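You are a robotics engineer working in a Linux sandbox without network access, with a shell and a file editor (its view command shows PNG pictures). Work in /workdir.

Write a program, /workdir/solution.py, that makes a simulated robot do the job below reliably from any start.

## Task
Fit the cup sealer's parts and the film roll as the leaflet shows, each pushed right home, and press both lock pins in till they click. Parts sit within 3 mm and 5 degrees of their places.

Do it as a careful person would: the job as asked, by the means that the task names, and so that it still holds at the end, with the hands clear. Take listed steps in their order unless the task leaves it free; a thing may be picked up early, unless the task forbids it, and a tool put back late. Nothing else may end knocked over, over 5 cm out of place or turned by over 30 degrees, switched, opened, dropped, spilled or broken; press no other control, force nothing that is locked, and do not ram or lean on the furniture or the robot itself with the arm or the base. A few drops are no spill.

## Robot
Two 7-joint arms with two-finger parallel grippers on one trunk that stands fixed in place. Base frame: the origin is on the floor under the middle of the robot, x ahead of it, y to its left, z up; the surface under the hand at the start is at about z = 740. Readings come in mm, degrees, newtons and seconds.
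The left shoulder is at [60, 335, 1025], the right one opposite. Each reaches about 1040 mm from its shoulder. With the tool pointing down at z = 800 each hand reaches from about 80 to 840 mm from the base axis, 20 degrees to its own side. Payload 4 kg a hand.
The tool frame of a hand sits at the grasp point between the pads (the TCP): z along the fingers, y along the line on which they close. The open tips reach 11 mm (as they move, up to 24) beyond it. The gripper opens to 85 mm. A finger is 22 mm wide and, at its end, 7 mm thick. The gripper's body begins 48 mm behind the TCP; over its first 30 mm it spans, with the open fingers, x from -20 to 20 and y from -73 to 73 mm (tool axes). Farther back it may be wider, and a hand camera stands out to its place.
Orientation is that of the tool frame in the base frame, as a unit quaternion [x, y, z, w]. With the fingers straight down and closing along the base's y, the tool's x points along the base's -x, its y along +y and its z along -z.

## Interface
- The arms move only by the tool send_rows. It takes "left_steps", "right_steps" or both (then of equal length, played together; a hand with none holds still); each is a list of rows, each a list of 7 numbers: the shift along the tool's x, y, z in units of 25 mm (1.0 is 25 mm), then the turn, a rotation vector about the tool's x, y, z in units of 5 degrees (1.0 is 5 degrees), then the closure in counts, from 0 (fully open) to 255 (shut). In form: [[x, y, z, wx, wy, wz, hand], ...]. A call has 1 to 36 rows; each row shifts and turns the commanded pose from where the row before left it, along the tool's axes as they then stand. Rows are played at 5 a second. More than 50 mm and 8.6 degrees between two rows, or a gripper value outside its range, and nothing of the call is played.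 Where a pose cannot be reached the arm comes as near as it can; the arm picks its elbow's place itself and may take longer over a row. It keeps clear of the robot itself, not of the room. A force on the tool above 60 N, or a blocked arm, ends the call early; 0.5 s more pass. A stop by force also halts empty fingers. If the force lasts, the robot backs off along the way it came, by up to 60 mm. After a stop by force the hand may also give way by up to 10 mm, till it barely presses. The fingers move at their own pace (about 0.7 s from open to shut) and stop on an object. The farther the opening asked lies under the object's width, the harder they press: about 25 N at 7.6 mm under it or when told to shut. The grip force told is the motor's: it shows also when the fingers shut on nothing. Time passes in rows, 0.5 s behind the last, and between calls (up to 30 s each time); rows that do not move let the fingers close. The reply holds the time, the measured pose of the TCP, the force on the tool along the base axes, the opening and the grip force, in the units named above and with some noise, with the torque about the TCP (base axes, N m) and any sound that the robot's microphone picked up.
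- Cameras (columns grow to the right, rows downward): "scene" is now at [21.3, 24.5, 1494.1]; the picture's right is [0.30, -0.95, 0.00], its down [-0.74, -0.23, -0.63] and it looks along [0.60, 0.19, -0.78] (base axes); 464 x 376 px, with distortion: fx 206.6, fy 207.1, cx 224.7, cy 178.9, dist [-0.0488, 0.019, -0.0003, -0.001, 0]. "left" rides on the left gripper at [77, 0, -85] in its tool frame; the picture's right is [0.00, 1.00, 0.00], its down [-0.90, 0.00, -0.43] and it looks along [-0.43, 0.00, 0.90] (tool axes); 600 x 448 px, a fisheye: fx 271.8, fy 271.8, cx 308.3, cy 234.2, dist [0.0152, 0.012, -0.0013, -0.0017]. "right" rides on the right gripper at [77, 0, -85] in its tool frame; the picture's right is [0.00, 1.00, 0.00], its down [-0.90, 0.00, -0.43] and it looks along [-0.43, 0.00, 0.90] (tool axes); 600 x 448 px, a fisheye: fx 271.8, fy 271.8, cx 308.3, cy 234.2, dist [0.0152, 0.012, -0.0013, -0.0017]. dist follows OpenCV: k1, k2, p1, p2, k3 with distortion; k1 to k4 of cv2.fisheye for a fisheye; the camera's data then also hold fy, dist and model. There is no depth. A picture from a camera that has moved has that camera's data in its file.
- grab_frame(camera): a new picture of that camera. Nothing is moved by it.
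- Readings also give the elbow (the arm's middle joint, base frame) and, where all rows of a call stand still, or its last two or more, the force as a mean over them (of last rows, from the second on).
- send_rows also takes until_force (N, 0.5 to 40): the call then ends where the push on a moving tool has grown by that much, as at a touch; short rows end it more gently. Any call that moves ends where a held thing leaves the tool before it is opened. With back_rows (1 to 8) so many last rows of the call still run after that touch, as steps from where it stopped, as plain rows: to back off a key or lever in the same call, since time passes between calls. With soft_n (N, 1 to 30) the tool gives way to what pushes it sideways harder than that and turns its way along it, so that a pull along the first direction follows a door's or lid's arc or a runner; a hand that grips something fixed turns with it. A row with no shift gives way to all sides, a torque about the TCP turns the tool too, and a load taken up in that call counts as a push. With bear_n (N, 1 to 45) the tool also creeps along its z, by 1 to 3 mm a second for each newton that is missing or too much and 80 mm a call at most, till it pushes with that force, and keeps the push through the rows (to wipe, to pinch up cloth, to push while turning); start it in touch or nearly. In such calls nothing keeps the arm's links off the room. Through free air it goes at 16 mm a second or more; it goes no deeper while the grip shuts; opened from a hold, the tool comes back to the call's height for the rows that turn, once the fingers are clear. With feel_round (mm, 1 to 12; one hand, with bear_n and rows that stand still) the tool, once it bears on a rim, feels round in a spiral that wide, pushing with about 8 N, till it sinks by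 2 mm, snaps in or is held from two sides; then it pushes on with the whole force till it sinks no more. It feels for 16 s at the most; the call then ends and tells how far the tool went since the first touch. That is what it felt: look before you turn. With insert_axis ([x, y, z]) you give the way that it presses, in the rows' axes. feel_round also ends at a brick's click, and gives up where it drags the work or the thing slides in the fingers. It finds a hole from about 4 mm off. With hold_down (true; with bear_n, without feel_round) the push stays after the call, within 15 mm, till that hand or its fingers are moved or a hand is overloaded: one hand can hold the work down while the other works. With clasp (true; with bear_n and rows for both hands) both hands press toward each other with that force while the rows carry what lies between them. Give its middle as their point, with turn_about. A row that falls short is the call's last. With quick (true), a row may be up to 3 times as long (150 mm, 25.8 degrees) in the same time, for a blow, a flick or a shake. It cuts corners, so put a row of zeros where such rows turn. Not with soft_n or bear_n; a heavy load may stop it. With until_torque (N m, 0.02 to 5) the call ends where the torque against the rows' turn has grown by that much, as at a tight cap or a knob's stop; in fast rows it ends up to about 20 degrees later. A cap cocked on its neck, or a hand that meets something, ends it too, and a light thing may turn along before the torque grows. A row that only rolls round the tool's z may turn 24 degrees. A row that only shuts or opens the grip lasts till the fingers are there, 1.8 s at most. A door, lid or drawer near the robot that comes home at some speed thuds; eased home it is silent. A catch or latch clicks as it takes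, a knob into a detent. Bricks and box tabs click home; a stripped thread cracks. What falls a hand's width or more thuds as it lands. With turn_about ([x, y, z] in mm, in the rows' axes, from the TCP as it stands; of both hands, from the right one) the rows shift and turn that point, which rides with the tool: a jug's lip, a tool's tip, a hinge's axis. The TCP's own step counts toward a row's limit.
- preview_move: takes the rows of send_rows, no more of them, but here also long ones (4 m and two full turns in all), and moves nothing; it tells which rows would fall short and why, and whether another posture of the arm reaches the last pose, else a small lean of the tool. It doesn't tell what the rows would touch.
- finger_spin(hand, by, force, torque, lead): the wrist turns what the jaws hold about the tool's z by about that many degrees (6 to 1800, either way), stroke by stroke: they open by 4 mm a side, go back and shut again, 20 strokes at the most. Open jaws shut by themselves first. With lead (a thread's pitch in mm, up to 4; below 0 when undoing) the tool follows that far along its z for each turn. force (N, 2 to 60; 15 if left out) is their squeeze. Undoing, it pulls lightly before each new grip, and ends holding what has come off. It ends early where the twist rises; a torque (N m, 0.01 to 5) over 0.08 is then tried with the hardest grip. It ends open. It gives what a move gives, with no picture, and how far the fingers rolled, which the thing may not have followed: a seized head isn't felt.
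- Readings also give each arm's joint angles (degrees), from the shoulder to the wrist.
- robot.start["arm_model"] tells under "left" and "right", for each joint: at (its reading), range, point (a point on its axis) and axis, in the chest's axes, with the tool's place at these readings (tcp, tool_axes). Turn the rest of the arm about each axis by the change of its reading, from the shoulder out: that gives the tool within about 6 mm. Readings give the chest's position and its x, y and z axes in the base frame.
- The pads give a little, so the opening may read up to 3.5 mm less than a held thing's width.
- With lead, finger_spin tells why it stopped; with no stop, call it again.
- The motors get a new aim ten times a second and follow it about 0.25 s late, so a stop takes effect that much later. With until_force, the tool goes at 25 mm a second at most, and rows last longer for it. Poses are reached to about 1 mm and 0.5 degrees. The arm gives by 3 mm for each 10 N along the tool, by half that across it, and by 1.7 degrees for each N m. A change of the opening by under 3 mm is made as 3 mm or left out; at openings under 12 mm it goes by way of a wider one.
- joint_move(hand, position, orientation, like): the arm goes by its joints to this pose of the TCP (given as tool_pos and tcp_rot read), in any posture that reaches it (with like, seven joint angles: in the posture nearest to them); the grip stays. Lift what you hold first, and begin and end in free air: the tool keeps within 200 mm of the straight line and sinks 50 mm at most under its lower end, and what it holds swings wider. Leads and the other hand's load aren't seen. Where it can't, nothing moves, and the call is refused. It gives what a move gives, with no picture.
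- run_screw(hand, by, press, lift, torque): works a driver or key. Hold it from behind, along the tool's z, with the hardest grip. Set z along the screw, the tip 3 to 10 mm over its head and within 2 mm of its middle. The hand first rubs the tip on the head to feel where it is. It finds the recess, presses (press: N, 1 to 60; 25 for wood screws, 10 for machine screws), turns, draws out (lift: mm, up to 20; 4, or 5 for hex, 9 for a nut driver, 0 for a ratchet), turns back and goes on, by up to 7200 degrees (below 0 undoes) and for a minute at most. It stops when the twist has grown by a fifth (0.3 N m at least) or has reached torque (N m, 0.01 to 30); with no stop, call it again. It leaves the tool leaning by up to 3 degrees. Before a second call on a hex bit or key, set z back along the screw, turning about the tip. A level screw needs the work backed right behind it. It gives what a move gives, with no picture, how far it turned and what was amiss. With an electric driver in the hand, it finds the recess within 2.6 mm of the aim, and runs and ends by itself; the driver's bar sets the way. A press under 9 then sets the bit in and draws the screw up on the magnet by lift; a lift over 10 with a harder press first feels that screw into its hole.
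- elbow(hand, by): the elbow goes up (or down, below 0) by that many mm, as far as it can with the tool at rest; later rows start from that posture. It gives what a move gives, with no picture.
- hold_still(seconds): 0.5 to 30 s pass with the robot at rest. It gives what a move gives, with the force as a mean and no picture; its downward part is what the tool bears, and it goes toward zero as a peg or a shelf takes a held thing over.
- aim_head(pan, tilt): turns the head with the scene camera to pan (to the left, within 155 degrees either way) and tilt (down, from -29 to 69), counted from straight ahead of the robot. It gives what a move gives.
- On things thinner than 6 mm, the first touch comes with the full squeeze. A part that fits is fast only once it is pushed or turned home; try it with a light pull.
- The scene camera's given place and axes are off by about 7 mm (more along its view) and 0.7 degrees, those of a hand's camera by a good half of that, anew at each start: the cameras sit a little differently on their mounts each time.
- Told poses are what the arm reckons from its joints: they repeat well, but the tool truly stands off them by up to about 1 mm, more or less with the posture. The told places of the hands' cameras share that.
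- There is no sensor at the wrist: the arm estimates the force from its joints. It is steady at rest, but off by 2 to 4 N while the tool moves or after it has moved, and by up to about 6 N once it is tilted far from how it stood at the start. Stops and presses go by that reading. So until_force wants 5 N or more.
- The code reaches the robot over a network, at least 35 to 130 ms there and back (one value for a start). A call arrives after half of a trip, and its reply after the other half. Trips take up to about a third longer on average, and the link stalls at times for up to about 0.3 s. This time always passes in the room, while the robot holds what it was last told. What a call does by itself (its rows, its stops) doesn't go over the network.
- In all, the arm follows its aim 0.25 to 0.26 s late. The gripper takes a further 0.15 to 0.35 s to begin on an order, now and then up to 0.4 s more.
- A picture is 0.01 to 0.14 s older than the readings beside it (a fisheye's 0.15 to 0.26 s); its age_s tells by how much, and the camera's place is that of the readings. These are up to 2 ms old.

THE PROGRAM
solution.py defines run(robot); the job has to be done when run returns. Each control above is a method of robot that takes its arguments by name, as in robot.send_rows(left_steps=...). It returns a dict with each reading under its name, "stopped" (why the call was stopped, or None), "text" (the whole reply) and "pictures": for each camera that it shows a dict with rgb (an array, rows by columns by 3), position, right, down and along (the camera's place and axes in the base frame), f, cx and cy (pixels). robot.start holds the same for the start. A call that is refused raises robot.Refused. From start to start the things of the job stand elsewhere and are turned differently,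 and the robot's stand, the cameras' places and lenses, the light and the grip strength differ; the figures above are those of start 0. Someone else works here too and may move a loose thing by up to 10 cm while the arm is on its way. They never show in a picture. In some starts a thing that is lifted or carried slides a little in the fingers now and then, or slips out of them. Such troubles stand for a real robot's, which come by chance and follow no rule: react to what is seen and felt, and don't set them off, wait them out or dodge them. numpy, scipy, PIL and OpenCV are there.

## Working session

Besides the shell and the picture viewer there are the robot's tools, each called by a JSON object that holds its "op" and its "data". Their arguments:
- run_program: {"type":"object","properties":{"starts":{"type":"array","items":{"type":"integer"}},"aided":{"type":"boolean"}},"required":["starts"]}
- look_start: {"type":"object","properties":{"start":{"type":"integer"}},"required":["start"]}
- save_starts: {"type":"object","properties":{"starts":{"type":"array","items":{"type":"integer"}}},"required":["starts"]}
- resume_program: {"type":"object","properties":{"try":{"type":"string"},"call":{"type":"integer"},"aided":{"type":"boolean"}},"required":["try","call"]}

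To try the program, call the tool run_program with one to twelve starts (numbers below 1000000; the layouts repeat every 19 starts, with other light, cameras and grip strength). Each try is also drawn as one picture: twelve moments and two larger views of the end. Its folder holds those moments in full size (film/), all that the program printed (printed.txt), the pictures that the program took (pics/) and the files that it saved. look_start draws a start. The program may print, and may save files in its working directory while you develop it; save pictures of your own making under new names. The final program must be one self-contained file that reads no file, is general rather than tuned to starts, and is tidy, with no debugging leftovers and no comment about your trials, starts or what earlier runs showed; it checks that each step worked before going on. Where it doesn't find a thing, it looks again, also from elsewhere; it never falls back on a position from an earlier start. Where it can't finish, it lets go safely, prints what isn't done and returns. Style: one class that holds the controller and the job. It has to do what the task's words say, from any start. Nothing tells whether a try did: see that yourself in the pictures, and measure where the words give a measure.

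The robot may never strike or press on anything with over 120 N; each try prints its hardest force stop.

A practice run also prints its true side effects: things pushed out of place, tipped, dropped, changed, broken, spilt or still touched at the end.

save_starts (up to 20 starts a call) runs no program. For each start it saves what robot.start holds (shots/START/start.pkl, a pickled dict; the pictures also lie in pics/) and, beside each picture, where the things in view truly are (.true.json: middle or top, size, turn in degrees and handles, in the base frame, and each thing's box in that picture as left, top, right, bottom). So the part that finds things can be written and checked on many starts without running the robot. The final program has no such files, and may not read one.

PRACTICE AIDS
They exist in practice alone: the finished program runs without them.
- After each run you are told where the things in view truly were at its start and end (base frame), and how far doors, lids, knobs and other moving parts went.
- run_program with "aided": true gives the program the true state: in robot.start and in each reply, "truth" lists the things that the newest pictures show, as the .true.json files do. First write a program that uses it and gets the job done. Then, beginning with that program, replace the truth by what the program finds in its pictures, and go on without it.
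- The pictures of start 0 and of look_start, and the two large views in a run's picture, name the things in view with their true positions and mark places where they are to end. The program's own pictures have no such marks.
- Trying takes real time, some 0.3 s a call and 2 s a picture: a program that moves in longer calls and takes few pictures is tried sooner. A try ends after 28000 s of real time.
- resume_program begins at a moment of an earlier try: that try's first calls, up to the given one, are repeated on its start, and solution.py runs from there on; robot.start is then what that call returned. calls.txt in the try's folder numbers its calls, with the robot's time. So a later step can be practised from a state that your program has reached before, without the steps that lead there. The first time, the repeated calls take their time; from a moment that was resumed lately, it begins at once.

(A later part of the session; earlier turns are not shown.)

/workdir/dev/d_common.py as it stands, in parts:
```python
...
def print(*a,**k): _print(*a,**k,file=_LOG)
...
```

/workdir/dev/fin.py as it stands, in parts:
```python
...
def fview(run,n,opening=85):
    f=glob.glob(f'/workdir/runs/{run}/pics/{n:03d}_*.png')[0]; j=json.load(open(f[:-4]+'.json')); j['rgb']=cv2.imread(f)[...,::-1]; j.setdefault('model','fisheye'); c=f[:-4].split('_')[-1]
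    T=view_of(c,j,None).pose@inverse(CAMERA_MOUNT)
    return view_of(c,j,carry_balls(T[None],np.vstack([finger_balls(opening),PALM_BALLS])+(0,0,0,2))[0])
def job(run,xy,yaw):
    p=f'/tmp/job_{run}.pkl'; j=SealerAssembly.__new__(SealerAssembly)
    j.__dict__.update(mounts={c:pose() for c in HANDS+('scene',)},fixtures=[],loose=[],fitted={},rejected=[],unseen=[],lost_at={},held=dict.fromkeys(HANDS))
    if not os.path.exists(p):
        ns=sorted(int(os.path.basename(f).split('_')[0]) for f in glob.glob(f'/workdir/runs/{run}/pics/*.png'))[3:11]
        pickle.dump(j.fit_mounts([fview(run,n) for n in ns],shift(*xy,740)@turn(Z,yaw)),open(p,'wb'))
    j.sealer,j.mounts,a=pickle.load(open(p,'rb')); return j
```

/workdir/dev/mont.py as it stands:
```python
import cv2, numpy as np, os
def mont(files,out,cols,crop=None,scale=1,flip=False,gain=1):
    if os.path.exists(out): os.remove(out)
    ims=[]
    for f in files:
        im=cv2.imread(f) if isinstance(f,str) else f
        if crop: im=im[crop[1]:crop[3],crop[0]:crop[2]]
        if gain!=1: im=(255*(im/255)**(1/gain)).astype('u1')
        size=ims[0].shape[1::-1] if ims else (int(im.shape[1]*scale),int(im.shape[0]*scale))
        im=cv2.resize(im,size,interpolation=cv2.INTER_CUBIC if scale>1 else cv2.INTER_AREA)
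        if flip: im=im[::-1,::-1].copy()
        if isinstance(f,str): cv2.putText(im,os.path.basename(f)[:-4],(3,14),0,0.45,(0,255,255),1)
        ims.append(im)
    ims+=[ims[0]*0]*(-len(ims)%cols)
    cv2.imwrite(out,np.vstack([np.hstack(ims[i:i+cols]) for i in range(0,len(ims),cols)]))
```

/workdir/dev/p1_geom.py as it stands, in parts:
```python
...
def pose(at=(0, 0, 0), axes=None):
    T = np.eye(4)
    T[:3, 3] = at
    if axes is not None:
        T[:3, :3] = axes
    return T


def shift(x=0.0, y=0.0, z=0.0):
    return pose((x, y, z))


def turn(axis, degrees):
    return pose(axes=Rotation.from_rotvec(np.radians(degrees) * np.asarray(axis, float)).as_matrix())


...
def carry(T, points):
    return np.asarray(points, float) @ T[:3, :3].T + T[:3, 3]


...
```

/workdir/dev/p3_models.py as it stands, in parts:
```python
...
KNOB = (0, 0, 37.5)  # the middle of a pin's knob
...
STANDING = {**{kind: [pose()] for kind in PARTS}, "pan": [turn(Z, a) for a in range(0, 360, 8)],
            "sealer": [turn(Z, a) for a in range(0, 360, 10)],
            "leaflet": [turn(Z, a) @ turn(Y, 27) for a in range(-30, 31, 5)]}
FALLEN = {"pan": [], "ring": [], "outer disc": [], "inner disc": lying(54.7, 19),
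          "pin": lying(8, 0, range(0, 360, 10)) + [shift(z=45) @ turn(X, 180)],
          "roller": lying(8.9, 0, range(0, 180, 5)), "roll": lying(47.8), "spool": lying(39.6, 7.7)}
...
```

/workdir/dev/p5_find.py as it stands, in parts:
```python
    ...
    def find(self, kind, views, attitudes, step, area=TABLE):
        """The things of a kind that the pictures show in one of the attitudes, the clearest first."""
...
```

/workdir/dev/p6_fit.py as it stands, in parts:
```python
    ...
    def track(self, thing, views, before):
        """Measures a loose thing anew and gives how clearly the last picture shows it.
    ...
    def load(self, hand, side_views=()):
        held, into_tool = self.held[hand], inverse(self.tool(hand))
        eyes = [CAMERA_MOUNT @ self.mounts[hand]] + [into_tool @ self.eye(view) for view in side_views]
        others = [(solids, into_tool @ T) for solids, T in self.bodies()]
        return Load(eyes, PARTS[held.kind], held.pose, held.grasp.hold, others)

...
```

```bash
cd /workdir/dev; sed -n 331,620p p6_fit.py; cat fin.py fake.py; cat /tmp/a.py
```

```text
                was, plain = held.pose, step.kind != "pan" or len(views) == 1  # the ring holder then hides the pan
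                if plain and self.track_held(hand, views[-1]).any():
                    if step.kind == "pan":
                        trail = [trail[0] @ was @ inverse(held.pose)]
                    return None
                sealer = self.track_sealer(views, [(PARTS[held.kind], T @ held.pose) for T in trail])
                self.settle_at(hand, goal(offset))
                trail.append(self.tool(hand))
            home, out = goal((0, 0, 0)), sealer[:3, :3] @ step.out
            if step.kind == "pan":
                entered = self.lay_down(hand, goal(way[-1] * (1, 1, 0)))
            else:
                entered = self.enter(hand, home, out, step.travel)
            if not entered:
                raise RuntimeError(f"the {step.kind} does not find its way in")
            felt = self.slide_home(hand, step, home, out, short)
            left = self.short_of(hand, home, out) * (not felt)
            least, most = SAFELY_ON.get(step.kind, (-np.inf, step.travel - 25))
            if not (least < left < most and self.borne(hand)) and self.draw_back(hand, trail[-1]):
                raise RuntimeError(f"the {step.kind} does not go in as it should")
            if step.kind == "pan" and abs(held.grasp.pose[0, 3]) > 20:
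                self.centre(hand, sealer[:3, 0] * np.sign(held.grasp.pose[0, 3]))
            self.fitted[step.name] = SimpleNamespace(kind=step.kind, pose=pose(max(left, 0) * step.out) @ step.home)
            self.let_go(hand, sealer[:3, :3] @ step.home[:3, 2], 3.5 * (step.kind == "roll"))
            trail = [goal(way[0])]
            if left < -6 and step.kind != "pin":
                self.doubt_sealer()
            return felt
        except RuntimeError:
            held.doubted = self.sealer_state != "doubtful"
            if entered and not self.held[hand] and step.name not in self.fitted:  # slipped out, but perhaps still on
                left = np.clip(self.short_of(hand, home, out), 0, step.travel)
                self.fitted[step.name] = SimpleNamespace(kind=step.kind, pose=pose(left * step.out) @ step.home)
            raise
        finally:
            for T in trail[::-1]:
                self.glide(hand, T, 12)

    def borne(self, hand):
        """Tells whether the sealer bears the held part: a roller may pass beside its shaft, a pin beside its hole."""
        kind, start = self.held[hand].kind, self.tool(hand)
        if kind != "roller" and (kind != "pin" or self.clicked):
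            return True
        way = -Z if kind == "roller" else -self.sealer[:3, 1]
        stopped = self.nudge(hand, 10 * way, 1, until_force=7) or (self.tool(hand) - start)[:3, 3] @ way < 5
        self.glide(hand, start, 3)
        return bool(stopped)

    def centre(self, hand, side):
        """Centres a pan held at one side by feeling for the rail there, lest its other side stay on top of a rail."""
        self.nudge(hand, 4 * side, 0.7, until_force=5)
        self.nudge(hand, -1.2 * side)

    def draw_back(self, hand, goal):
        """Takes the held part out again, unless it sticks so that the sealer would come along."""
        return not all(self.glide(hand, goal, 3, until_force=7) for _ in range(3))

    def short_of(self, hand, home, out):
        return (self.tool(hand)[:3, 3] - home[:3, 3]) @ out

    def press(self, hand, home, out, short, pace, limit):
        """Moves against the way out till the tool is so far short of home; tells whether a force stopped it first."""
        left = self.short_of(hand, home, out) - short
        return left > 0.5 and bool(self.nudge(hand, -left * out, pace, until_force=limit))

    def enter(self, hand, home, out, rim):
        """Gets the held part past the rim that lies so far short of home; if it meets that, it tries all round."""
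        spacing, depth, enough = (1.3, 12, 7) if self.held[hand].kind == "pin" else (2.5, 7, 5)
        across = aimed((0, 0, 0), out, X + Z)[:3, :3] * spacing
        for i, probe in enumerate(PROBES):
            if i > 1:
                self.nudge(hand, 3.5 * out)
                self.glide(hand, pose(across @ probe + out * max(self.short_of(hand, home, out), rim - 2)) @ home, 4)
            stopped = self.press(hand, home, out, rim - depth, 1 if i else 1.5, 6)
            if not stopped or self.short_of(hand, home, out) < rim - enough:
                return True
        return False

    def lay_down(self, hand, down):
        """Lowers the held pan between its rails till it just clears the base."""
        if not self.enter(hand, down, Z, RAIL_Z - BASE_Z):
            return False
        self.press(hand, down, Z, -4, 1, 5)
        self.nudge(hand, 0.7 * Z)
        return True

    def ease(self, hand, unloaded):
        """Gives way to a load on the tool, above all to one that would lift the light sealer."""
        for _ in range(2):
            load = self.force(hand) - unloaded
            excess = load - np.clip(load, (-3, -3, -1.5), (3, 3, 4))
            if np.linalg.norm(excess) > 0.7:
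                self.nudge(hand, 0.2 * excess + 0.2 * unit(excess))

    def slide_home(self, hand, step, home, out, short=0):
        """Drives a part on till it is so far short of its place; with none, tells whether it was felt to stop there."""
        firm = PIN_PUSH if step.kind == "pin" else SLIDE_PUSH
        first, last, unloaded, stuck = self.short_of(hand, home, out), max(short, 6), self.force(hand), False
        for mark in np.linspace(first, last, int(max(first - last, 0) / 35) + 2)[1:]:
            for pace in (4, 2, 2):
                stuck = self.press(hand, home, out, mark, pace, firm)
                self.ease(hand, unloaded)
                if not stuck:
                    break
            if stuck:
                break
        if short or (stuck and self.short_of(hand, home, out) > 9):
            return False
        for _ in range(2):
            stopped = self.press(hand, home, out, -6 - firm, 1.3, firm)
            if step.kind == "pin":
                if self.clicked or not stopped:
                    return self.clicked
            elif not stopped or self.short_of(hand, home, out) < 2.5:
                return stopped and self.short_of(hand, home, out) > -4
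        return False

    def bring_hand(self, groups, grasps):
        """Brings a hand to the start of the best path in the groups, one for each grasp; gives its choice, or None."""
        options = [(cost + grasp.cost + 30 * (self.tool(hand)[2, 3] > HIGH - 20), hand, grasp, i, q) for hand in HANDS
                   for grasp, (cost, i, q) in zip(grasps, self.best_of(hand, groups)) if np.isfinite(cost)]
        for _, hand, grasp, i, posture in sorted(options, key=lambda option: option[0])[:3]:
            self.park(HANDS[hand == "left"])
            self.set_grip(hand, grasp.opening)
            if self.travel(hand, posture):
                return hand, grasp, i
        return None

    def push(self, step):
        """Pushes a part home with the finger tips; tells whether it was felt home, or None if no hand gets at it."""
        part, pushes = self.fitted[step.name], PUSHES[step.kind]
        farthest = max((part.pose - step.home)[:3, 3] @ step.out, step.travel - pushes[0].pose[2, 3] + 15)
        for run_up in (30, 10):
            start = step.out * (farthest + run_up)
            groups = [self.fit_paths(step, [start], 0, push.pose, push.opening, part) for push in pushes]
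            chosen = self.bring_hand(groups, pushes)
            if chosen:
                break
        else:
            return None
        hand, push, spin = chosen[0], chosen[1], FIT_SPINS[step.kind][chosen[2]]
        sealer = self.track_sealer([self.picture(hand)])
        home, out = sealer @ step.home @ turn(Z, spin) @ push.pose, sealer[:3, :3] @ step.out
        before = pose(sealer[:3, :3] @ start) @ home
        self.settle_at(hand, before)
        try:
            felt, left = self.slide_home(hand, step, home, out), self.short_of(hand, home, out)
            part.pose = pose(max(left, 0) * (not felt) * step.out) @ step.home
        finally:
            self.glide(hand, before, 10)
        if left > -8:
            return felt
        self.find_sealer_again()  # either it has given way, or nothing was there to be pushed
        if np.linalg.norm(((self.sealer - sealer) @ step.home)[:3, 3]) < 4:
            del self.fitted[step.name]
            raise RuntimeError(f"the {step.kind} is not on the sealer")
        return True

    def make_room(self):
        """If the leaflet stands before the spindles, turns the sealer a little by drawing at its ring holder."""
        lanes = [chain((x, SPINDLE_TIP, SPINDLE_Z), (x, SPINDLE_TIP - 300, SPINDLE_Z), 5)
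                 for x in (-SPINDLE_X, SPINDLE_X)]
        room = clearance(carry_balls(self.sealer[None], np.vstack(lanes)), self.fixtures, 100)[0]
        if self.sealer_turned or room > 75:
            return
        side = -np.sign(self.sealer[0, 0])
        corners = [self.sealer @ shift(side * x, HOLDER_Y, HOLDER_Z + z)
                   for x, z in ((0, 35), (0, -16), (30, -16), (95, -16))]
        groups = []
        for hook in HOOKS:
            paths = np.array([[corner @ turn(Z, spin) @ hook.pose for corner in corners] for spin in range(0, 360, 30)])
            groups.append(Paths(paths, self.tool_room(hand_balls(0), paths[:, :3], self.bodies()).min(1) + 5))
        chosen = self.bring_hand(groups, HOOKS)
        if chosen:
            hand, start = chosen[0], self.tool(chosen[0])
            self.settle_at(hand, shift(z=-51) @ start)
            self.sealer_turned, self.sealer_state = True, "doubtful"
            self.nudge(hand, (corners[3] - corners[1])[:3, 3], 3, until_force=25)
            self.nudge(hand, (corners[1] - corners[2])[:3, 3], 6)
            self.nudge(hand, 75 * Z)
            self.sealer = self.sealer @ shift(y=150) @ turn(Z, 13 * side) @ shift(y=-150)
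            self.find_sealer_again()

    # ---- the job

    def seat(self, step, felt):
        """Sees to it that a part is right home; one on a shaft may have followed the fingers as they let go."""
        if felt and (step.kind in ("pan", "ring", "pin")):
            return
        pushed = self.push(step)
        if not (felt if pushed is None else pushed):
            raise RuntimeError("it is not right home")

    def fetch(self, step, tried):
        """Picks up a part for a step, not by the ways tried already if there are others; gives the hand."""
        if step.kind == "ring":
            self.make_room()
        if self.missing():
            self.look_again(step.kind)
        plans, things = self.plans(step), [thing for thing in self.loose if thing.kind == step.kind]
        for thing in things:
            if not plans and thing.kind in ("roller", "roll") and thing.pose[2, 2] < 0.9:  # their ends are alike
                thing.pose = thing.pose @ pose(2 * PARTS[thing.kind][0].middle) @ turn(X, 180)
                plans = self.plans(step)
            if not plans and (thing.kind != "pin" or thing.pose[2, 2] > 0.9):
                self.rearrange(step, thing)
                plans = self.plans(step)
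        if not plans:
            for thing in [thing for thing in self.loose if thing.kind == step.kind][:1]:
                hemmed_in = clearance(carry_balls(thing.pose[None], balls_of(PARTS[thing.kind])), self.bodies(thing), 99) < 90
                if hemmed_in or thing.kind == "pin":
                    self.dislodge(step, thing)
                else:
                    self.reject(thing)
            raise RuntimeError("no hand finds a way to pick it and fit it")
        plan = min(plans, key=lambda p: p.cost + 15 * tried.count((p.hand, id(p.grasp))))
        tried.append((plan.hand, id(plan.grasp)))
        self.pick(plan)
        return plan.hand

    def complete(self, step):
        """Does a step, taking it up again after troubles; tells whether it is done."""
        tried, setbacks, felt = [], 0, False
        self.sealer_state, self.clicked, self.regripped = "known", False, False
        for _ in range(15):
            try:
                if self.sealer_state == "doubtful":
                    self.find_sealer_again()
                hand = next((hand for hand in HANDS if self.held[hand]), None)
                if hand and (setbacks > 1.5 or not self.held[hand].firm):
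                    self.put_back(hand)
                    hand = None
                if step.name not in self.fitted:
                    if hand is None:
                        hand, setbacks = self.fetch(step, tried), 0
                    felt = False
                    felt = self.place(hand, step)
                    setbacks += 0.4 * (felt is None)
                if step.name in self.fitted:
                    self.seat(step, felt)
                    return True
            except (RuntimeError, self.robot.Refused) as trouble:
                print(f"{step.name}: {trouble}")
                setbacks += self.sealer_state != "doubtful"
        return False

    def attempt(self, action, *arguments):
        """Does something that may fail; tells whether it went well."""
        try:
            action(*arguments)
        except (RuntimeError, self.robot.Refused) as trouble:
            print(trouble)
            return False
        return True

    def set_down(self, hand):
        """Lowers the held part till it rests on something, and lets go."""
        self.nudge(hand, (TABLE_Z - self.tool(hand)[2, 3]) * Z, 4, until_force=6)
        self.let_go(hand, Z)

    def run(self):
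        to_do = list(STEPS)
        if self.attempt(self.survey):
            while to_do and self.complete(to_do[0]):
                to_do.pop(0)
        for hand in HANDS:
            for action in (self.put_back, self.set_down):
                if self.held[hand]:
                    self.attempt(action, hand)
        for hand in HANDS:
            self.attempt(self.park, hand)
        print("Not done: " + ", ".join(step.name for step in to_do) if to_do else "All parts are fitted.")


def run(robot):
    SealerAssembly(robot).run()
# offline access to the pictures of a run of the final build
exec(open('/workdir/dev/tr.py').read())
def fview(run,n,opening=85):
    f=glob.glob(f'/workdir/runs/{run}/pics/{n:03d}_*.png')[0]; j=json.load(open(f[:-4]+'.json')); j['rgb']=cv2.imread(f)[...,::-1]; j.setdefault('model','fisheye'); c=f[:-4].split('_')[-1]
    T=view_of(c,j,None).pose@inverse(CAMERA_MOUNT)
    return view_of(c,j,carry_balls(T[None],np.vstack([finger_balls(opening),PALM_BALLS])+(0,0,0,2))[0])
def job(run,xy,yaw):
    p=f'/tmp/job_{run}.pkl'; j=SealerAssembly.__new__(SealerAssembly)
    j.__dict__.update(mounts={c:pose() for c in HANDS+('scene',)},fixtures=[],loose=[],fitted={},rejected=[],unseen=[],lost_at={},held=dict.fromkeys(HANDS))
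    if not os.path.exists(p):
        ns=sorted(int(os.path.basename(f).split('_')[0]) for f in glob.glob(f'/workdir/runs/{run}/pics/*.png'))[3:11]
        pickle.dump(j.fit_mounts([fview(run,n) for n in ns],shift(*xy,740)@turn(Z,yaw)),open(p,'wb'))
    j.sealer,j.mounts,a=pickle.load(open(p,'rb')); return j
# kinematic stand-in for the robot: tests the planning only
import json,pickle,sys,time
exec(''.join(open(f'/workdir/dev/{f}.py').read() for f in ('p1_geom','p2_vis','p3_models','p4_job','p5_find','p6_fit','d_common')))
from off import truth,leaflet
print=_print
np.set_printoptions(precision=1,suppress=True,linewidth=170)
class Fake:
    class Refused(Exception): pass
    def __init__(s,n):
        s.start=dict(pickle.load(open(f'/workdir/shots/{n}/start.pkl','rb'))); s.st=dict(s.start); chest=pose(s.st['chest position'],np.transpose(s.st['chest axes']))
        s.arms={h:arm_from(s.st['arm_model'][h],chest) for h in HANDS}; s.job=None; s.worst=99
    def setq(s,h,q):
        T=joint_frames(s.arms[h],q)[2][0]; s.st[h+'_joint angles']=q.tolist(); s.st[h+'_tool_pos']=T[:3,3].tolist(); s.st[h+'_tcp_rot']=Rotation.from_matrix(T[:3,:3]).as_quat().tolist()
    def joint_move(s,hand,position,orientation,like):
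        s.st['stopped']=None; s.st['clock']+=0.6+np.abs(np.array(like)-s.st[hand+'_joint angles']).max()/17; s.setq(hand,np.array(like)); return dict(s.st)
    def hold_still(s,seconds): s.st['stopped']=None; s.st['clock']+=seconds+.5; return dict(s.st)
    def aim_head(s,**k): return dict(s.st)
    def send_rows(s,**k):
        s.st['stopped']='touch' if k.get('until_force') in(8,26) and np.linalg.norm((k.get('left_steps') or k['right_steps'])[0][:3])*25<1.31 else None
        if s.st['stopped']:
            for h in HANDS:
                if h+'_steps' in k: k[h+'_steps']=k[h+'_steps'][:4]
        for h in HANDS:
            if h+'_steps' in k:
                q=np.array([s.st[h+'_joint angles']]); T=joint_frames(s.arms[h],q)[2][0]
                for r in k[h+'_steps']:
                    assert np.linalg.norm(r[:3])<=2 and np.linalg.norm(r[3:6])<=(1.72 if np.abs(r[:5]).max()>1e-6 else 4.8),r
                    T=T@twist(np.array(r[:6])*(25,25,25,5,5,5)); q,m=follow(s.arms[h],q,T[None],3); s.st['clock']+=.2
                    if m[0]>2 or slack(s.arms[h],q)[0]<-5: print('   !! row',m,slack(s.arms[h],q))
                s.setq(h,q[0]); s.st['clock']+=.6; o=85.4*(1-r[6]/255)
                s.st[h+'_opening']=s.width if r[6]==255 and s.width else o
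        return dict(s.st)
    width=0
if __name__=='__main__':
  def fit_load(*a): return np.zeros(7)
  class F(Dev):
    def picture(s,c): s.call('hold_still',seconds=.5); s.pics+=1; s.eyes.append(carry(s.tool(c),CAMERA_MOUNT[:3,3])); return 1
    pics=0
    def save(s,n): pass
    def find_sealer(s,v): s.sealer=[T for k,T in tr if k=='sealer'][0]
    def find(s,*a): return [SimpleNamespace(pose=leaflet(n))]
    def find_parts(s,v,*a): s.loose=[SimpleNamespace(kind=k,pose=T) for k,T in tr if k!='sealer']; print(' surveyed',len(v),s.pics,s.now['clock'])
    def fit_mounts(s,v,T): return T,s.mounts,1
    def track(s,t,v,b): return 1
    def track_held(s,h,v):
        if os.environ.get('SIDE'):
            t=time.time(); c=s.now['clock']; s.eyes=[]; r=SealerAssembly.look_across(s,h); T=s.tool(h); held=s.held[h]
            if r: w=s.eyes[-1]-carry(T@held.pose,MID[held.kind]); s.res.append(f"{held.kind[:5]}:{np.linalg.norm(w):.0f}/{abs(unit(w)@T[:3,1])*10:.0f}")
            else: s.res.append(held.kind[:5].upper()+':--')
        return np.zeros(7)
    res=[]; eyes=[]
    def borne(s,h): return True
    def find_sealer_again(s): s.sealer_state="checked"; [s.park(h) for h in HANDS]; print("  turned",untwist(s.sealer)[[0,1,5]])
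    def track_sealer(s,v,l=()): return s.sealer
    def call(s,c,**k): return SealerAssembly.call(s,c,**k)
    def set_grip(s,h,o): SealerAssembly.set_grip(s,h,o)
    def enter(s,*a): return SealerAssembly.enter(s,*a)
    def slide_home(s,*a): return SealerAssembly.slide_home(s,*a)
    def pick(s,p):
        s.robot.r.width=p.grasp.width; e=untwist(inverse(joint_frames(s.arms[p.hand],p.posture)[2][0])@shift(z=100)@p.thing.pose@turn(Z,p.spin)@p.grasp.pose)
        if np.abs(e).max()>1: print("ERR",e,p.posture)
        super().pick(p)
    def push(s,step):
        s.robot.r.width=0; r=SealerAssembly.push(s,step)
        if not r: print('    PUSH',step.name,r)
        return r
    def seat(s,step,felt): return super().seat(step,felt and len(sys.argv)>0 and not os.environ.get('PUSH'))
    def log(s,*a):
        if a[0]!='DONE': Dev.log(s,*a)
  for n in map(int,sys.argv[1:]):
    print('layout',n); tr=truth(n); d=F(Fake(n))
    try: d.run()
    except RuntimeError as e: print('CRASH',e)
    print('clock',d.now['clock'],'calls',d.robot.n,'pics',d.pics,*d.res); F.res=[]
exec(open('/workdir/dev/fin.py').read())
from multiprocessing import Pool
def one(a):
    run,xy,yaw,sets,at=a; j=job(run,xy,yaw); out=[]
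    for ns in sets:
        views=[fview(run,n,30) for n in ns]; t=time.time()
        th=SimpleNamespace(kind='pin',pose=pose(at)@turn(Z,100)@turn(Y,90)@shift(z=-37.5)); j.loose=[th]
        try: c=j.track(th,views,0)
        except RuntimeError as e: c=-1
        out.append(f'{run[9:]} {ns} {time.time()-t:.1f}s {carry(th.pose,KNOB)} axis {th.pose[:3,2].round(2).tolist()} {c:.2f}')
    return '\n'.join(out)
ns=sorted(int(os.path.basename(f).split('_')[0]) for f in glob.glob('/workdir/runs/021_start210/pics/*.png'))[-10:]
with Pool(2) as p: print('\n'.join(p.map(one,[('021_start211',(582,89),-90,[(779,785),(779,785,791),(804,807,812),(816,822),(816,822,827)],np.array((423,398,754.))),('021_start220',(475,101),1,[(797,802),(859,864),(859,864,870)],np.array((495,290,748.))),('021_start210',(477,-2),-94,[ns[:2],ns[:3]],np.array((262,258,754.)))],1)))
```

```bash
cd /workdir/dev; export OMP_NUM_THREADS=1 OPENBLAS_NUM_THREADS=1; nproc; cat > /tmp/l.py <<'E'
import json,glob,os,numpy as np
fs=sorted(glob.glob('/workdir/runs/021_start210/pics/*.json'),key=lambda f:int(os.path.basename(f).split('_')[0]))
for f in fs[-22:]:
    j=json.load(open(f)); p=np.array(j['position']); a=np.array(j['along'])
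    print(os.path.basename(f),p.round(),a.round(2),(p+a*(755-p[2])/a[2]).round())
E
python /tmp/l.py; ls /workdir/runs/021_start210; cat /workdir/runs/021_start210/printed.txt; python - <<'E'
import json,glob
for f in glob.glob('/workdir/shots/1/pics/*scene*.true.json'):
    j=json.load(open(f))
    for t in (j if isinstance(j,list) else j.get('things',j)):
        if 'pin' in str(t): print(t)
E
```

```text
1
581_left.json [ 603. -303. 1071.] [ 0.53 -0.19 -0.83] [ 804. -374.  755.]
588_left.json [ 147. -110. 1018.] [ 0.83  0.09 -0.54] [550. -66. 755.]
594_left.json [ 174. -110. 1019.] [ 0.83  0.09 -0.55] [577. -67. 755.]
613_left.json [263. -91. 926.] [ 0.98 -0.11  0.17] [-698.   21.  755.]
626_left.json [348. 162. 934.] [-0.14  0.81 -0.56] [302. 420. 755.]
632_left.json [349. 161. 884.] [-0.14  0.81 -0.57] [317. 344. 755.]
639_left.json [349. 160. 853.] [-0.14  0.81 -0.57] [324. 299. 755.]
646_left.json [350. 160. 838.] [-0.15  0.81 -0.56] [328. 280. 755.]
650_left.json [349. 160. 934.] [-0.15  0.81 -0.56] [303. 418. 755.]
655_left.json [ 304.  128. 1120.] [ 0.82 -0.06 -0.57] [834.  90. 755.]
661_left.json [ 330.  125. 1102.] [ 0.82 -0.06 -0.57] [832.  90. 755.]
667_left.json [ 330.  125. 1088.] [ 0.82 -0.06 -0.57] [812.  91. 755.]
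684_left.json [252. 392. 940.] [ 0.24 -0.4  -0.88] [302. 307. 755.]
689_left.json [311. 132. 939.] [-0.16  0.72 -0.67] [266. 329. 755.]
694_left.json [224. 248. 973.] [ 0.18  0.04 -0.98] [263. 257. 755.]
698_left.json [224. 249. 921.] [ 0.18  0.03 -0.98] [254. 254. 755.]
704_left.json [224. 248. 890.] [ 0.18  0.03 -0.98] [248. 253. 755.]
711_left.json [225. 249. 876.] [ 0.17  0.03 -0.98] [246. 253. 755.]
715_left.json [225. 249. 974.] [ 0.17  0.03 -0.98] [264. 256. 755.]
722_left.json [ 284. -109. 1014.] [ 0.98 -0.07  0.18] [-1119.   -14.   755.]
728_left.json [ 310. -110.  995.] [ 0.98 -0.07  0.18] [-990.  -23.  755.]
734_left.json [ 308. -111.  981.] [ 0.98 -0.07  0.18] [-917.  -29.  755.]
calls.txt
film
film.png
pics
printed.txt
solution.py
All parts are fitted.
{'name': 'lock pin', 'centre': [328.0, 276.0, 768.0], 'size': [16.0, 16.0, 45.0], 'yaw': 172.0, 'tilt': 0, 'foot_top_z': [746.0, 791.0], 'box': [158, 237, 163, 243]}
{'name': 'lock pin', 'centre': [260.0, 257.0, 754.0], 'size': [16.0, 16.0, 45.0], 'yaw': 97.0, 'tilt': 90, 'foot_top_z': [743.0, 765.0], 'box': [160, 254, 165, 267]}
```

```bash
cd /workdir/dev; export OMP_NUM_THREADS=1 OPENBLAS_NUM_THREADS=1; cat tr.py | head -30; python - <<'E'
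import cv2,numpy as np
ims=[cv2.imread(f'/workdir/runs/021_start210/pics/{n}_left.png') for n in (684,689,694,704)]
cv2.imwrite('/tmp/m.png',np.vstack([np.hstack(ims[:2]),np.hstack(ims[2:])]))
E
```

```text
# offline loader for trace.pkl of a run
import json,pickle,sys,time,glob,os
os.chdir('/tmp')
exec(''.join(open(f'/workdir/dev/{f}.py').read() for f in ('p1_geom','p2_vis','p3_models','p4_job','p5_find','p6_fit','d_common')))
print=_print
np.set_printoptions(precision=1,suppress=True,linewidth=170)
sys.path.insert(0,'/workdir/dev')
from mont import mont
_P={}
def pics(run):
    if run not in _P:
        _P[run]=[(f[:-5]+'.png',json.load(open(f))) for f in sorted(glob.glob(f'/workdir/runs/{run}/pics/*.json')) if 'true' not in f]
    return _P[run]
def fill(run,o):
    if isinstance(o,View):
        if isinstance(o.rgb,tuple):
            c,p,n=o.rgb
            cand=[(abs(i-n),f,j) for i,(f,j) in enumerate(pics(run)) if f.endswith(c+'.png') and np.abs(np.array(j['position'])-p).max()<0.11]
            _,f,j=min(cand,key=lambda a:a[0]); j=dict(j,rgb=cv2.imread(f)[...,::-1],model='fisheye' if o.fisheye else 'x',dist=o.dist)
            v=o._replace(rgb=view_of(c,j,o.balls).rgb); NAMES[id(v.rgb)]=(os.path.basename(f),v.rgb); return v
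        return o
    if isinstance(o,(list,tuple)) and not hasattr(o,'_fields'): return type(o)(fill(run,a) for a in o)
    return o
NAMES={}; ALPHA=[0.0]
def rigid(v):
    if v.camera=='scene': return v
    b=v.balls[np.abs(v.balls[:,3]-19)<1e-6]; b=b[:3] if v.camera=='left' else b[-3:]
    R=v.pose[:3,:3]@CAMERA_MOUNT[:3,:3].T; at=b[:,:3].mean(0)+R@(CAMERA_MOUNT[:3,3]+(0,0,66)); assert np.linalg.norm(at-v.pose[:3,3])<4,(at,v.pose)
    return v._replace(pose=pose(at+ALPHA[0]*(v.pose[:3,3]-at),v.pose[:3,:3]))
def trace(run):
```

View /tmp/m.png

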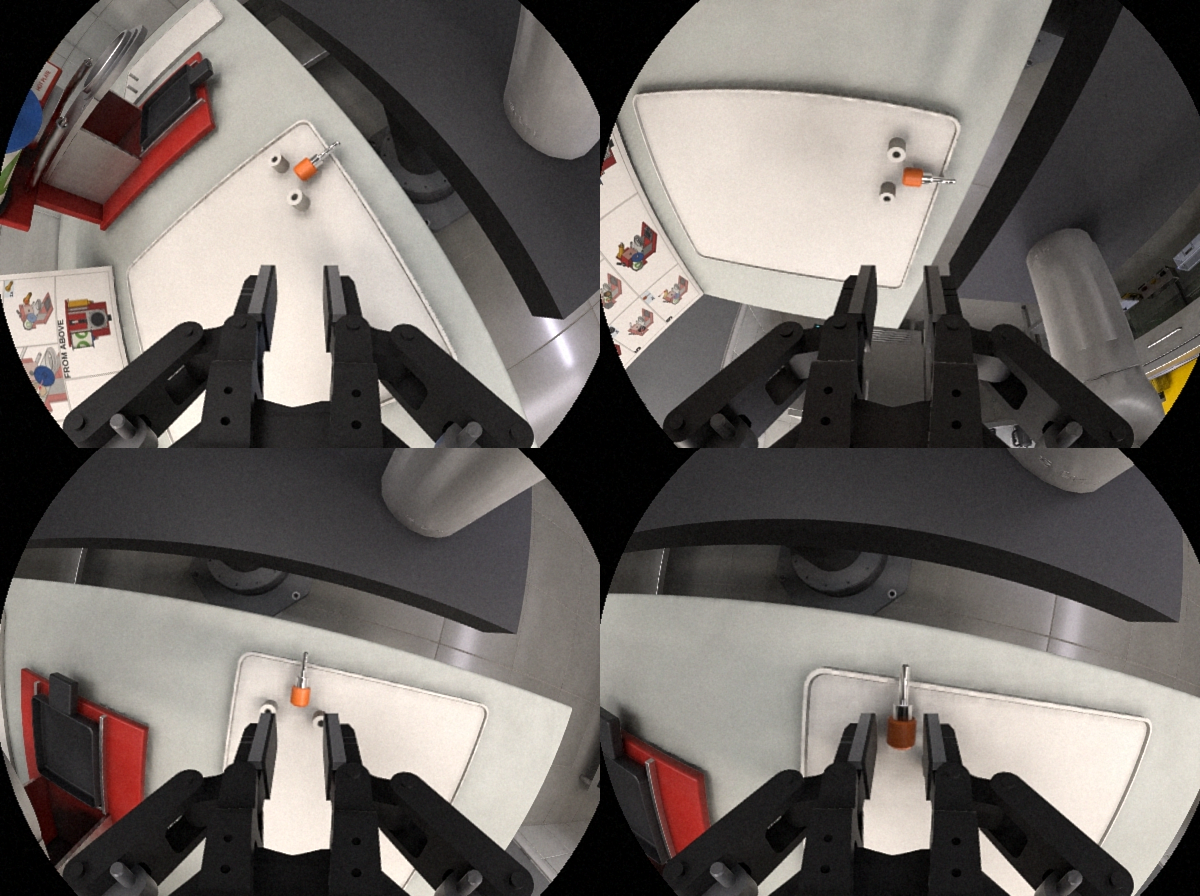

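```bash
cd /workdir/dev; export OMP_NUM_THREADS=1 OPENBLAS_NUM_THREADS=1; cat > /tmp/a2.py <<'E'
exec(open('/workdir/dev/fin.py').read())
run='021_start210'; j=job(run,(477,-2),-94)
for at,yaw in (((275,259,752),7),((275,259,752),100),((271,262,751),190),((279,255,751),30)):
  for ns in ((684,689),(684,689,694)):
    views=[fview(run,n,30) for n in ns]; t=time.time()
    th=SimpleNamespace(kind='pin',pose=pose(at)@turn(Z,yaw)@turn(Y,90)@shift(z=-37.5)); j.loose=[th]
    try: c=j.track(th,views,0)
    except RuntimeError as e: c=-1
    print(f'{at} {yaw} {ns} {time.time()-t:.1f}s {carry(th.pose,KNOB)} axis {th.pose[:3,2].round(2).tolist()} {c:.2f}')
ns=sorted(int(os.path.basename(f).split('_')[0]) for f in glob.glob(f'/workdir/runs/{run}/pics/*.png')); print(ns[:14])
j.loose=[]
views=[fview(run,n) for n in ns[3:5]]
t=time.time(); j.fixtures=[]
for att in (STANDING['pin'],FALLEN['pin']):
    f=j.find('pin',views,att,3); print(time.time()-t,[(carry(x.pose,KNOB),x.pose[:3,2].round(2),round(x.clear,2)) for x in f])
E
python /tmp/a2.py
```

```text
(275, 259, 752) 7 (684, 689) 3.6s [275.1 257.1 754.7] axis [0.99, 0.1, 0.0] 0.66
(275, 259, 752) 7 (684, 689, 694) 3.0s [275.3 257.7 754.7] axis [0.99, 0.11, 0.0] 0.47
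(275, 259, 752) 100 (684, 689) 3.1s [275.1 257.2 754.7] axis [0.99, 0.1, 0.0] 0.66
(275, 259, 752) 100 (684, 689, 694) 2.2s [275.5 257.7 754.7] axis [1.0, 0.06, 0.0] 0.47
(271, 262, 751) 190 (684, 689) 1.5s [275.1 257.3 754.7] axis [0.99, 0.11, 0.0] 0.62
(271, 262, 751) 190 (684, 689, 694) 2.6s [275.2 257.8 754.8] axis [0.99, 0.16, 0.0] 0.42
(279, 255, 751) 30 (684, 689) 3.1s [275.2 257.  754.7] axis [1.0, 0.09, 0.0] 0.56
(279, 255, 751) 30 (684, 689, 694) 2.3s [275.3 257.7 754.7] axis [0.99, 0.11, 0.0] 0.47
[0, 0, 0, 7, 13, 21, 28, 38, 46, 52, 59, 71, 77, 84]
1.6056346893310547 [(array([327.3, 277.5, 781. ]), array([0., 0., 1.]), np.float64(0.47)), (array([643.6, 220.9, 780.7]), array([-0., -0.,  1.]), np.float64(0.38)), (array([274.5, 260.6, 780.5]), array([-0., -0.,  1.]), np.float64(0.33)), (array([453.5, 276.6, 780.5]), array([-0., -0.,  1.]), np.float64(0.33))]
9.812251567840576 [(array([272.7, 256.8, 751. ]), array([-0.8, -0.6,  0. ]), np.float64(0.61)), (array([274.9, 258.8, 751.3]), array([1. , 0.2, 0. ]), np.float64(0.53)), (array([275.8, 259.9, 751. ]), array([ 0.8,  0.6, -0. ]), np.float64(0.53)), (array([273.9, 259.6, 751.4]), array([-0.3, -0.9,  0. ]), np.float64(0.52)), (array([666.3, 446.5, 751. ]), array([0.9, 0.5, 0. ]), np.float64(0.41)), (array([642.8, 222.4, 750.3]), array([-0.,  0., -1.]), np.float64(0.4))]
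```

```bash
cd /workdir/dev; export OMP_NUM_THREADS=1 OPENBLAS_NUM_THREADS=1; cat d_common.py; cat off.py | head -40
```

```text
import time, pickle, os, traceback
_LOG=open('log.txt','a',buffering=1)
_print=print
def print(*a,**k): _print(*a,**k,file=_LOG)
np.set_printoptions(precision=2, suppress=True, linewidth=200)
KIND={'cup sealer':'sealer','drip pan':'pan','cup ring':'ring','guide roller':'roller','inner reel disc':'inner disc','sealing film roll':'roll','outer reel disc':'outer disc','take-up spool':'spool','lock pin':'pin'}
def true_things(now):
    tr=now.get('truth') or []; tr=tr['things'] if isinstance(tr,dict) else tr; out=[]
    for t in tr:
        if t['name'] not in KIND: continue
        c=t['centre']; T=pose((c[0],c[1],t['foot_top_z'][0]))@turn(Z,t['yaw'])
        if t['tilt']>45: T=pose(c)@turn(Z,t['yaw']-90)@turn(Y,90)@shift(0,0,-22.5)
        out.append(SimpleNamespace(kind=KIND[t['name']],pose=T))
    return out
MID={'pan':(0,0,9),'ring':(0,0,11),'roller':(0,0,67.5),'inner disc':(0,0,37.5),'roll':(0,0,65),'outer disc':(0,0,21.5),'spool':(0,0,76.5),'pin':(0,0,22.5)}
class Counting:
    def __init__(s,robot,n=0): s.r=robot; s.n=n; s.start=robot.start; s.Refused=robot.Refused; s.t=0
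    def __getattr__(s,name):
        f=getattr(s.r,name)
        def g(**k):
            s.n+=1; t=time.time()
            try: return f(**k)
            except s.Refused as e: print('   REFUSED',name,e); raise
            finally: s.t+=time.time()-t
        return g
_fit=fit_outlines; FITS=[]
def fit_outlines(sights,sigma,reaches=(10,6,3,2),start=None):
    f=_fit(sights,sigma,reaches,start); FITS.append(f); del FITS[:-60]; return f
_seek=seek_slide; SEEK=[]
def seek_slide(v,l,m):
    r=_seek(v,l,m); SEEK.append(r); return r
def fs(f): return f'{f.x} {agreement(f):.2f}/{f.points.sum()}'
PICNO={}
import weakref
def freeze(o):
    if isinstance(o,View) and id(o.rgb) in PICNO and PICNO[id(o.rgb)][1]() is o.rgb: o=o._replace(rgb=PICNO[id(o.rgb)][0])
    if isinstance(o,tuple) and hasattr(o,'_fields'): return ('__nt',type(o).__name__,[freeze(a) for a in o])
    if isinstance(o,SimpleNamespace): return ('__ns',freeze(o.__dict__))
    if isinstance(o,(list,tuple)): return type(o)(freeze(a) for a in o)
    if isinstance(o,dict): return {k:freeze(a) for k,a in o.items()}
    return o
def thaw(o):
    if isinstance(o,tuple) and len(o) and isinstance(o[0],str) and o[0]=='__nt': return globals()[o[1]](*[thaw(a) for a in o[2]])
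    if isinstance(o,tuple) and len(o) and isinstance(o[0],str) and o[0]=='__ns': return SimpleNamespace(**thaw(o[1]))
    if isinstance(o,(list,tuple)): return type(o)(thaw(a) for a in o)
    if isinstance(o,dict): return {k:thaw(a) for k,a in o.items()}
    return o
class Dev(SealerAssembly):
    def __init__(s,robot,state=None):
        s.npic=0
        if state:
            s.__dict__.update(thaw(pickle.load(open(state,'rb')))); s.robot=Counting(robot,s.robot); s.now=robot.start; s.npic=0
        else: super().__init__(Counting(robot))
        s.t0=time.time(); s.quiet=False
    def log(s,*a): print(f'[{s.robot.n} {s.now["clock"]:.0f}s]',*a)
    def state(s):
        d={k:v for k,v in s.__dict__.items() if k not in('now','first_views','own')}; d['robot']=s.robot.n; return d
    def save(s,name):
        pickle.dump(freeze(s.state()),open(f'state_{name}.pkl','wb')); s.log('SAVED',name,f'real {time.time()-s.t0:.0f}s robot {s.robot.t:.0f}s')
    def rec(s,name,*args):
        d=s.state(); d['now']={k:v for k,v in s.now.items() if k not in('pictures','text','arm_model')}
        with open('trace.pkl','ab') as f: pickle.dump(freeze((name,d,args)),f)
    def view_at(s,c,taken):
        v=super().view_at(c,taken); PICNO[id(v.rgb)]=((c,np.asarray(taken['position']).round(1).tolist(),s.npic),weakref.ref(v.rgb)); s.npic+=1; return v
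    def call(s,control,**k):
        try: return super().call(control,**k)
        finally:
            r=s.now['stopped']; h=k.get('hand') or ('left' if 'left_steps' in k else 'right')
            extra={a:b for a,b in s.now.items() if not a.startswith(('left','right','chest','head','stopped')) and a not in('text','pictures','clock','stopped','truth','stops so far') and b}
            if r or extra or k.get('until_force',9) not in(8,9):
                rows=np.array(k.get(h+'_steps',[[0]*7])); F=s.force(h)@(s.sealer[:3,:3] if s.sealer is not None else np.eye(3))
                s.log('   ',control[:4],h[0],f'{np.linalg.norm(rows[:,:3].sum(0))*25:.1f}mm',{a[:7]:b for a,b in k.items() if 'steps' not in a and a not in('like','position','orientation','hand','insert_axis')},'F',F.round(1),'at',carry(inverse(s.sealer),s.tool(h)[:3,3]).round(1) if s.sealer is not None else '',f'o {s.opening(h):.1f}','STOP '+str(r)[11:80].replace('the force on the tool changed by as much as was asked','')[:50] if r else '',extra or '')
    def set_grip(s,h,o):
        super().set_grip(h,o)
        if o==0: s.log('  grip',h,s.opening(h),s.now[h+'_grasp_force'])
    def find_sealer(s,views):
        s.rec('find_sealer',views); super().find_sealer(views)
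    def fit_mounts(s,views,T):
        if len(views)>6: s.rec('fit_mounts',views,T)
        r=super().fit_mounts(views,T); f=FITS[-1]; s.log('mounts',len(views),f'{r[2]:.2f}',untwist(r[0])[[0,1,2,5]],*((f.x[6:12],f.x[12:],(f.hits/(f.points+1))) if len(views)>6 else ())); return r
    def find_parts(s,views,*a):
        s.rec('find_parts',views,*a); n=len(s.loose); t=time.time(); super().find_parts(views,*a)
        s.log('found',' | '.join(f'{t.kind} {t.pose[:3,3].round().astype(int)}{"" if t.pose[2,2]>.9 else " LYING"} {t.clear:.2f}' for t in s.loose[n:]),'missing',s.missing(),f'{time.time()-t:.0f}s','leaflet',[untwist(T)[[0,1,5]] for o,T in s.fixtures])
    def track(s,thing,views,before):
        s.rec('track',thing,views); was=thing.pose
        try: return super().track(thing,views,before)
        finally: s.log('  track',thing.kind,(thing.pose-was)[:3,3].round(1),'at',thing.pose[:3,3].round(1),*[f'{agreement(f):.2f}' for f in FITS[-3:]],FITS[-1].points,'err',s.err(thing.kind,thing.pose))
    def err(s,kind,T,R=np.eye(3)):
        tr=s.now.get('truth') or []; tr=tr['things'] if isinstance(tr,dict) else tr
        c=carry(T,MID[kind]); tt=[t for t in tr if KIND.get(t['name'])==kind]
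        if not tt: return ''
        t=min(tt,key=lambda t:np.linalg.norm(t['centre']-c)); return f"{((t['centre']-c)@R).round(1)} {t['tilt']-angle(T[:3,2],Z):.0f}"
    def track_sealer(s,views,load=()):
        s.rec('track_sealer',views,load); FITS.clear()
        try: return super().track_sealer(views,load)
        finally: s.log('  sealer',*[f'{f.x[[0,1,2,5]].round(1)} {agreement(f):.2f}/{f.points.sum()}' for f in FITS])
    def find_sealer_again(s):
        super().find_sealer_again(); s.log('  SEALER AGAIN',untwist(s.sealer)[[0,1,5]],*[f'{agreement(f):.2f}' for f in FITS[-4:]])
    def track_held(s,h,view):
        s.rec('track_held',h,view); SEEK.clear(); s.own=view
        try: return super().track_held(h,view)
        finally:
            if s.held[h]: s.log('  held',*[f'{x[:4].round(1) if x.any() else ""}{c:.2f}' for x,c in SEEK],'true-est',s.err(s.held[h].kind,s.tool(h)@s.held[h].pose,s.tool(h)[:3,:3]))
    def look_across(s,h):
        t=time.time(); c=s.now['clock']; v=super().look_across(h); s.rec('across',h,s.own,v); held=s.held[h]
        if v: w=v.pose[:3,3]-carry(s.tool(h)@held.pose,MID[held.kind]); s.log('  ACROSS',f'dist {np.linalg.norm(w):.0f} along y {abs(unit(w)@s.tool(h)[:3,1]):.2f} {s.now["clock"]-c:.0f}s')
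        else: s.log('  ACROSS none')
        return v
    def enter(s,h,home,out,rim):
        s.log('  enter rim',rim,'left %.1f'%s.short_of(h,home,out)); n=s.robot.n; r=super().enter(h,home,out,rim); s.log('  entered',r,s.robot.n-n) if s.robot.n>n+1 else 0; return r
    def slide_home(s,h,step,home,out,short=0):
        r=super().slide_home(h,step,home,out,short); s.log('  slid',step.name,'short',short,'left %.1f'%s.short_of(h,home,out),'felt',r); return r
    def push(s,step):
        s.log('  PUSH',step.name); r=super().push(step); s.log('  pushed',r); return r
    def ease(s,h,f):
        n=s.robot.n; l=s.force(h)-f; super().ease(h,f)
        if s.robot.n>n: s.log('  EASED',l.round(1),'->',(s.force(h)-f).round(1))
    def draw_back(s,h,g):
        r=super().draw_back(h,g); s.log('  DRAWN BACK',r); return r
    def rearrange(s,step,t):
        s.log('  REARRANGE'); super().rearrange(step,t)
    def put_back(s,h):
        s.log('  PUT BACK'); super().put_back(h)
    def plans(s,step):
        t=time.time(); o=super().plans(step)
        if o: p=o[0]; g=p.grasp.pose; s.log(f'PLAN {step.name} {p.hand} cost {p.cost:.0f} tilt {angle(g[:3,2],-Z):.0f} w {p.grasp.width} cam {"up" if g[2,0]>0.01 else "dn"} n={len(o)} {time.time()-t:.1f}s')
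        return o
    def route(s,h,goal,*a):
        t=time.time(); w=super().route(h,goal,*a)
        if w is None or time.time()-t>5 or s.room(h,np.array([s.joints(h),goal])).min()<3: s.log('  route',h,w and len(w),s.room(h,np.array([s.joints(h),goal])),f'{time.time()-t:.1f}s')
        return w
    def complete(s,step):
        s.save([a.name for a in STEPS].index(step.name)); r=super().complete(step); s.log('DONE' if r else 'FAILED',step.name); return r
def run(robot):
    d=Dev(robot)
    try: d.run()
    except Exception: print(traceback.format_exc()); _print(traceback.format_exc()[-300:])
    _print(''.join(dict.fromkeys(l for l in open('log.txt') if not l.startswith('[')))[:600])
import json,pickle,sys,time
exec(''.join(open(f'/workdir/dev/{f}.py').read() for f in ('p1_geom','p2_vis','p3_models','p4_job','p5_find','p6_fit')))
np.set_printoptions(precision=1,suppress=True,linewidth=170)
KIND={'cup sealer':'sealer','drip pan':'pan','cup ring':'ring','guide roller':'roller','inner reel disc':'inner disc','sealing film roll':'roll','outer reel disc':'outer disc','take-up spool':'spool','lock pin':'pin'}
def truth(s):
    seen={}
    for c in ['scene','left','right']:
        for t in json.load(open(f'/workdir/shots/{s}/pics/000_{c}.true.json'))['things']: seen[(t['name'],tuple(t['centre']))]=t
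    out=[]
    for t in seen.values():
        if t['name'] not in KIND: continue
        c=t['centre']; T=pose((c[0],c[1],t['foot_top_z'][0]))@turn(Z,t['yaw'])
        if t['tilt']>45: T=pose(c)@turn(Z,t['yaw']-90)@turn(Y,90)@shift(0,0,-22.5)
        out.append((KIND[t['name']],T))
    return out
LEAF={0:(658,495,0),1:(664,388,0),2:(786,480,0),3:(709,446,0),4:(700,453,0),5:(657,445,0),6:(814,495,1),7:(682,444,-1),8:(676,360,1),10:(690,444,-5),11:(752,463,-5),17:(726,392,3)}
def leaflet(s):
    r=min([T for k,T in truth(s) if k=='roller'],key=lambda T:T[1,3]); x,y,a=LEAF.get(s,(r[0,3]+150,r[1,3]+675,0))
    return pose((x,y,740))@turn(Z,a)@shift(-67)@turn(Y,27)
def world(s):
    st=pickle.load(open(f'/workdir/shots/{s}/start.pkl','rb')); j=SealerAssembly(SimpleNamespace(start=dict(st))); tr=truth(s)
    j.sealer=[T for k,T in tr if k=='sealer'][0]; j.loose=[SimpleNamespace(kind=k,pose=T) for k,T in tr if k!='sealer']
    j.fixtures=[(LEAFLET,leaflet(s))]
    return j
if __name__=='__main__':
  for s in map(int,sys.argv[1:]):
    j=world(s); print('layout',s,j.sealer[:2,3],np.degrees(np.arctan2(j.sealer[1,0],j.sealer[0,0])).round())
    for h,sd in zip(HANDS,(1,-1)):
        q,c=j.postures_for(h,np.array([aimed((330,sd*560,1215),-Z,heading(a)) for a in range(0,360,45)])[:,None]); j.parked[h]=j.now[h+'_joint angles']=q[c.argmin()]
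    for step in STEPS:
        t0=time.time(); ths=[t for t in j.loose if t.kind==step.kind]; o=j.plans(step)
        if not o: print('  ',step.name,'NONE'); th=(ths or [None])[0]
        else:
            p=o[0]; th=p.thing; g=p.grasp.pose
            print(f'   {step.name:20s} {p.hand:5s} cost {p.cost:3.0f} tilt {angle(g[:3,2],-Z):2.0f} w {p.grasp.width:2.0f} cam {"up" if g[2,0]>0.01 else "dn"} n={sum(a.hand=="left" for a in o)},{sum(a.hand=="right" for a in o)} {time.time()-t0:.1f}s')
        j.loose=[t for t in j.loose if t is not th]; j.fitted[step.name]=SimpleNamespace(kind=step.kind,pose=step.home)
```

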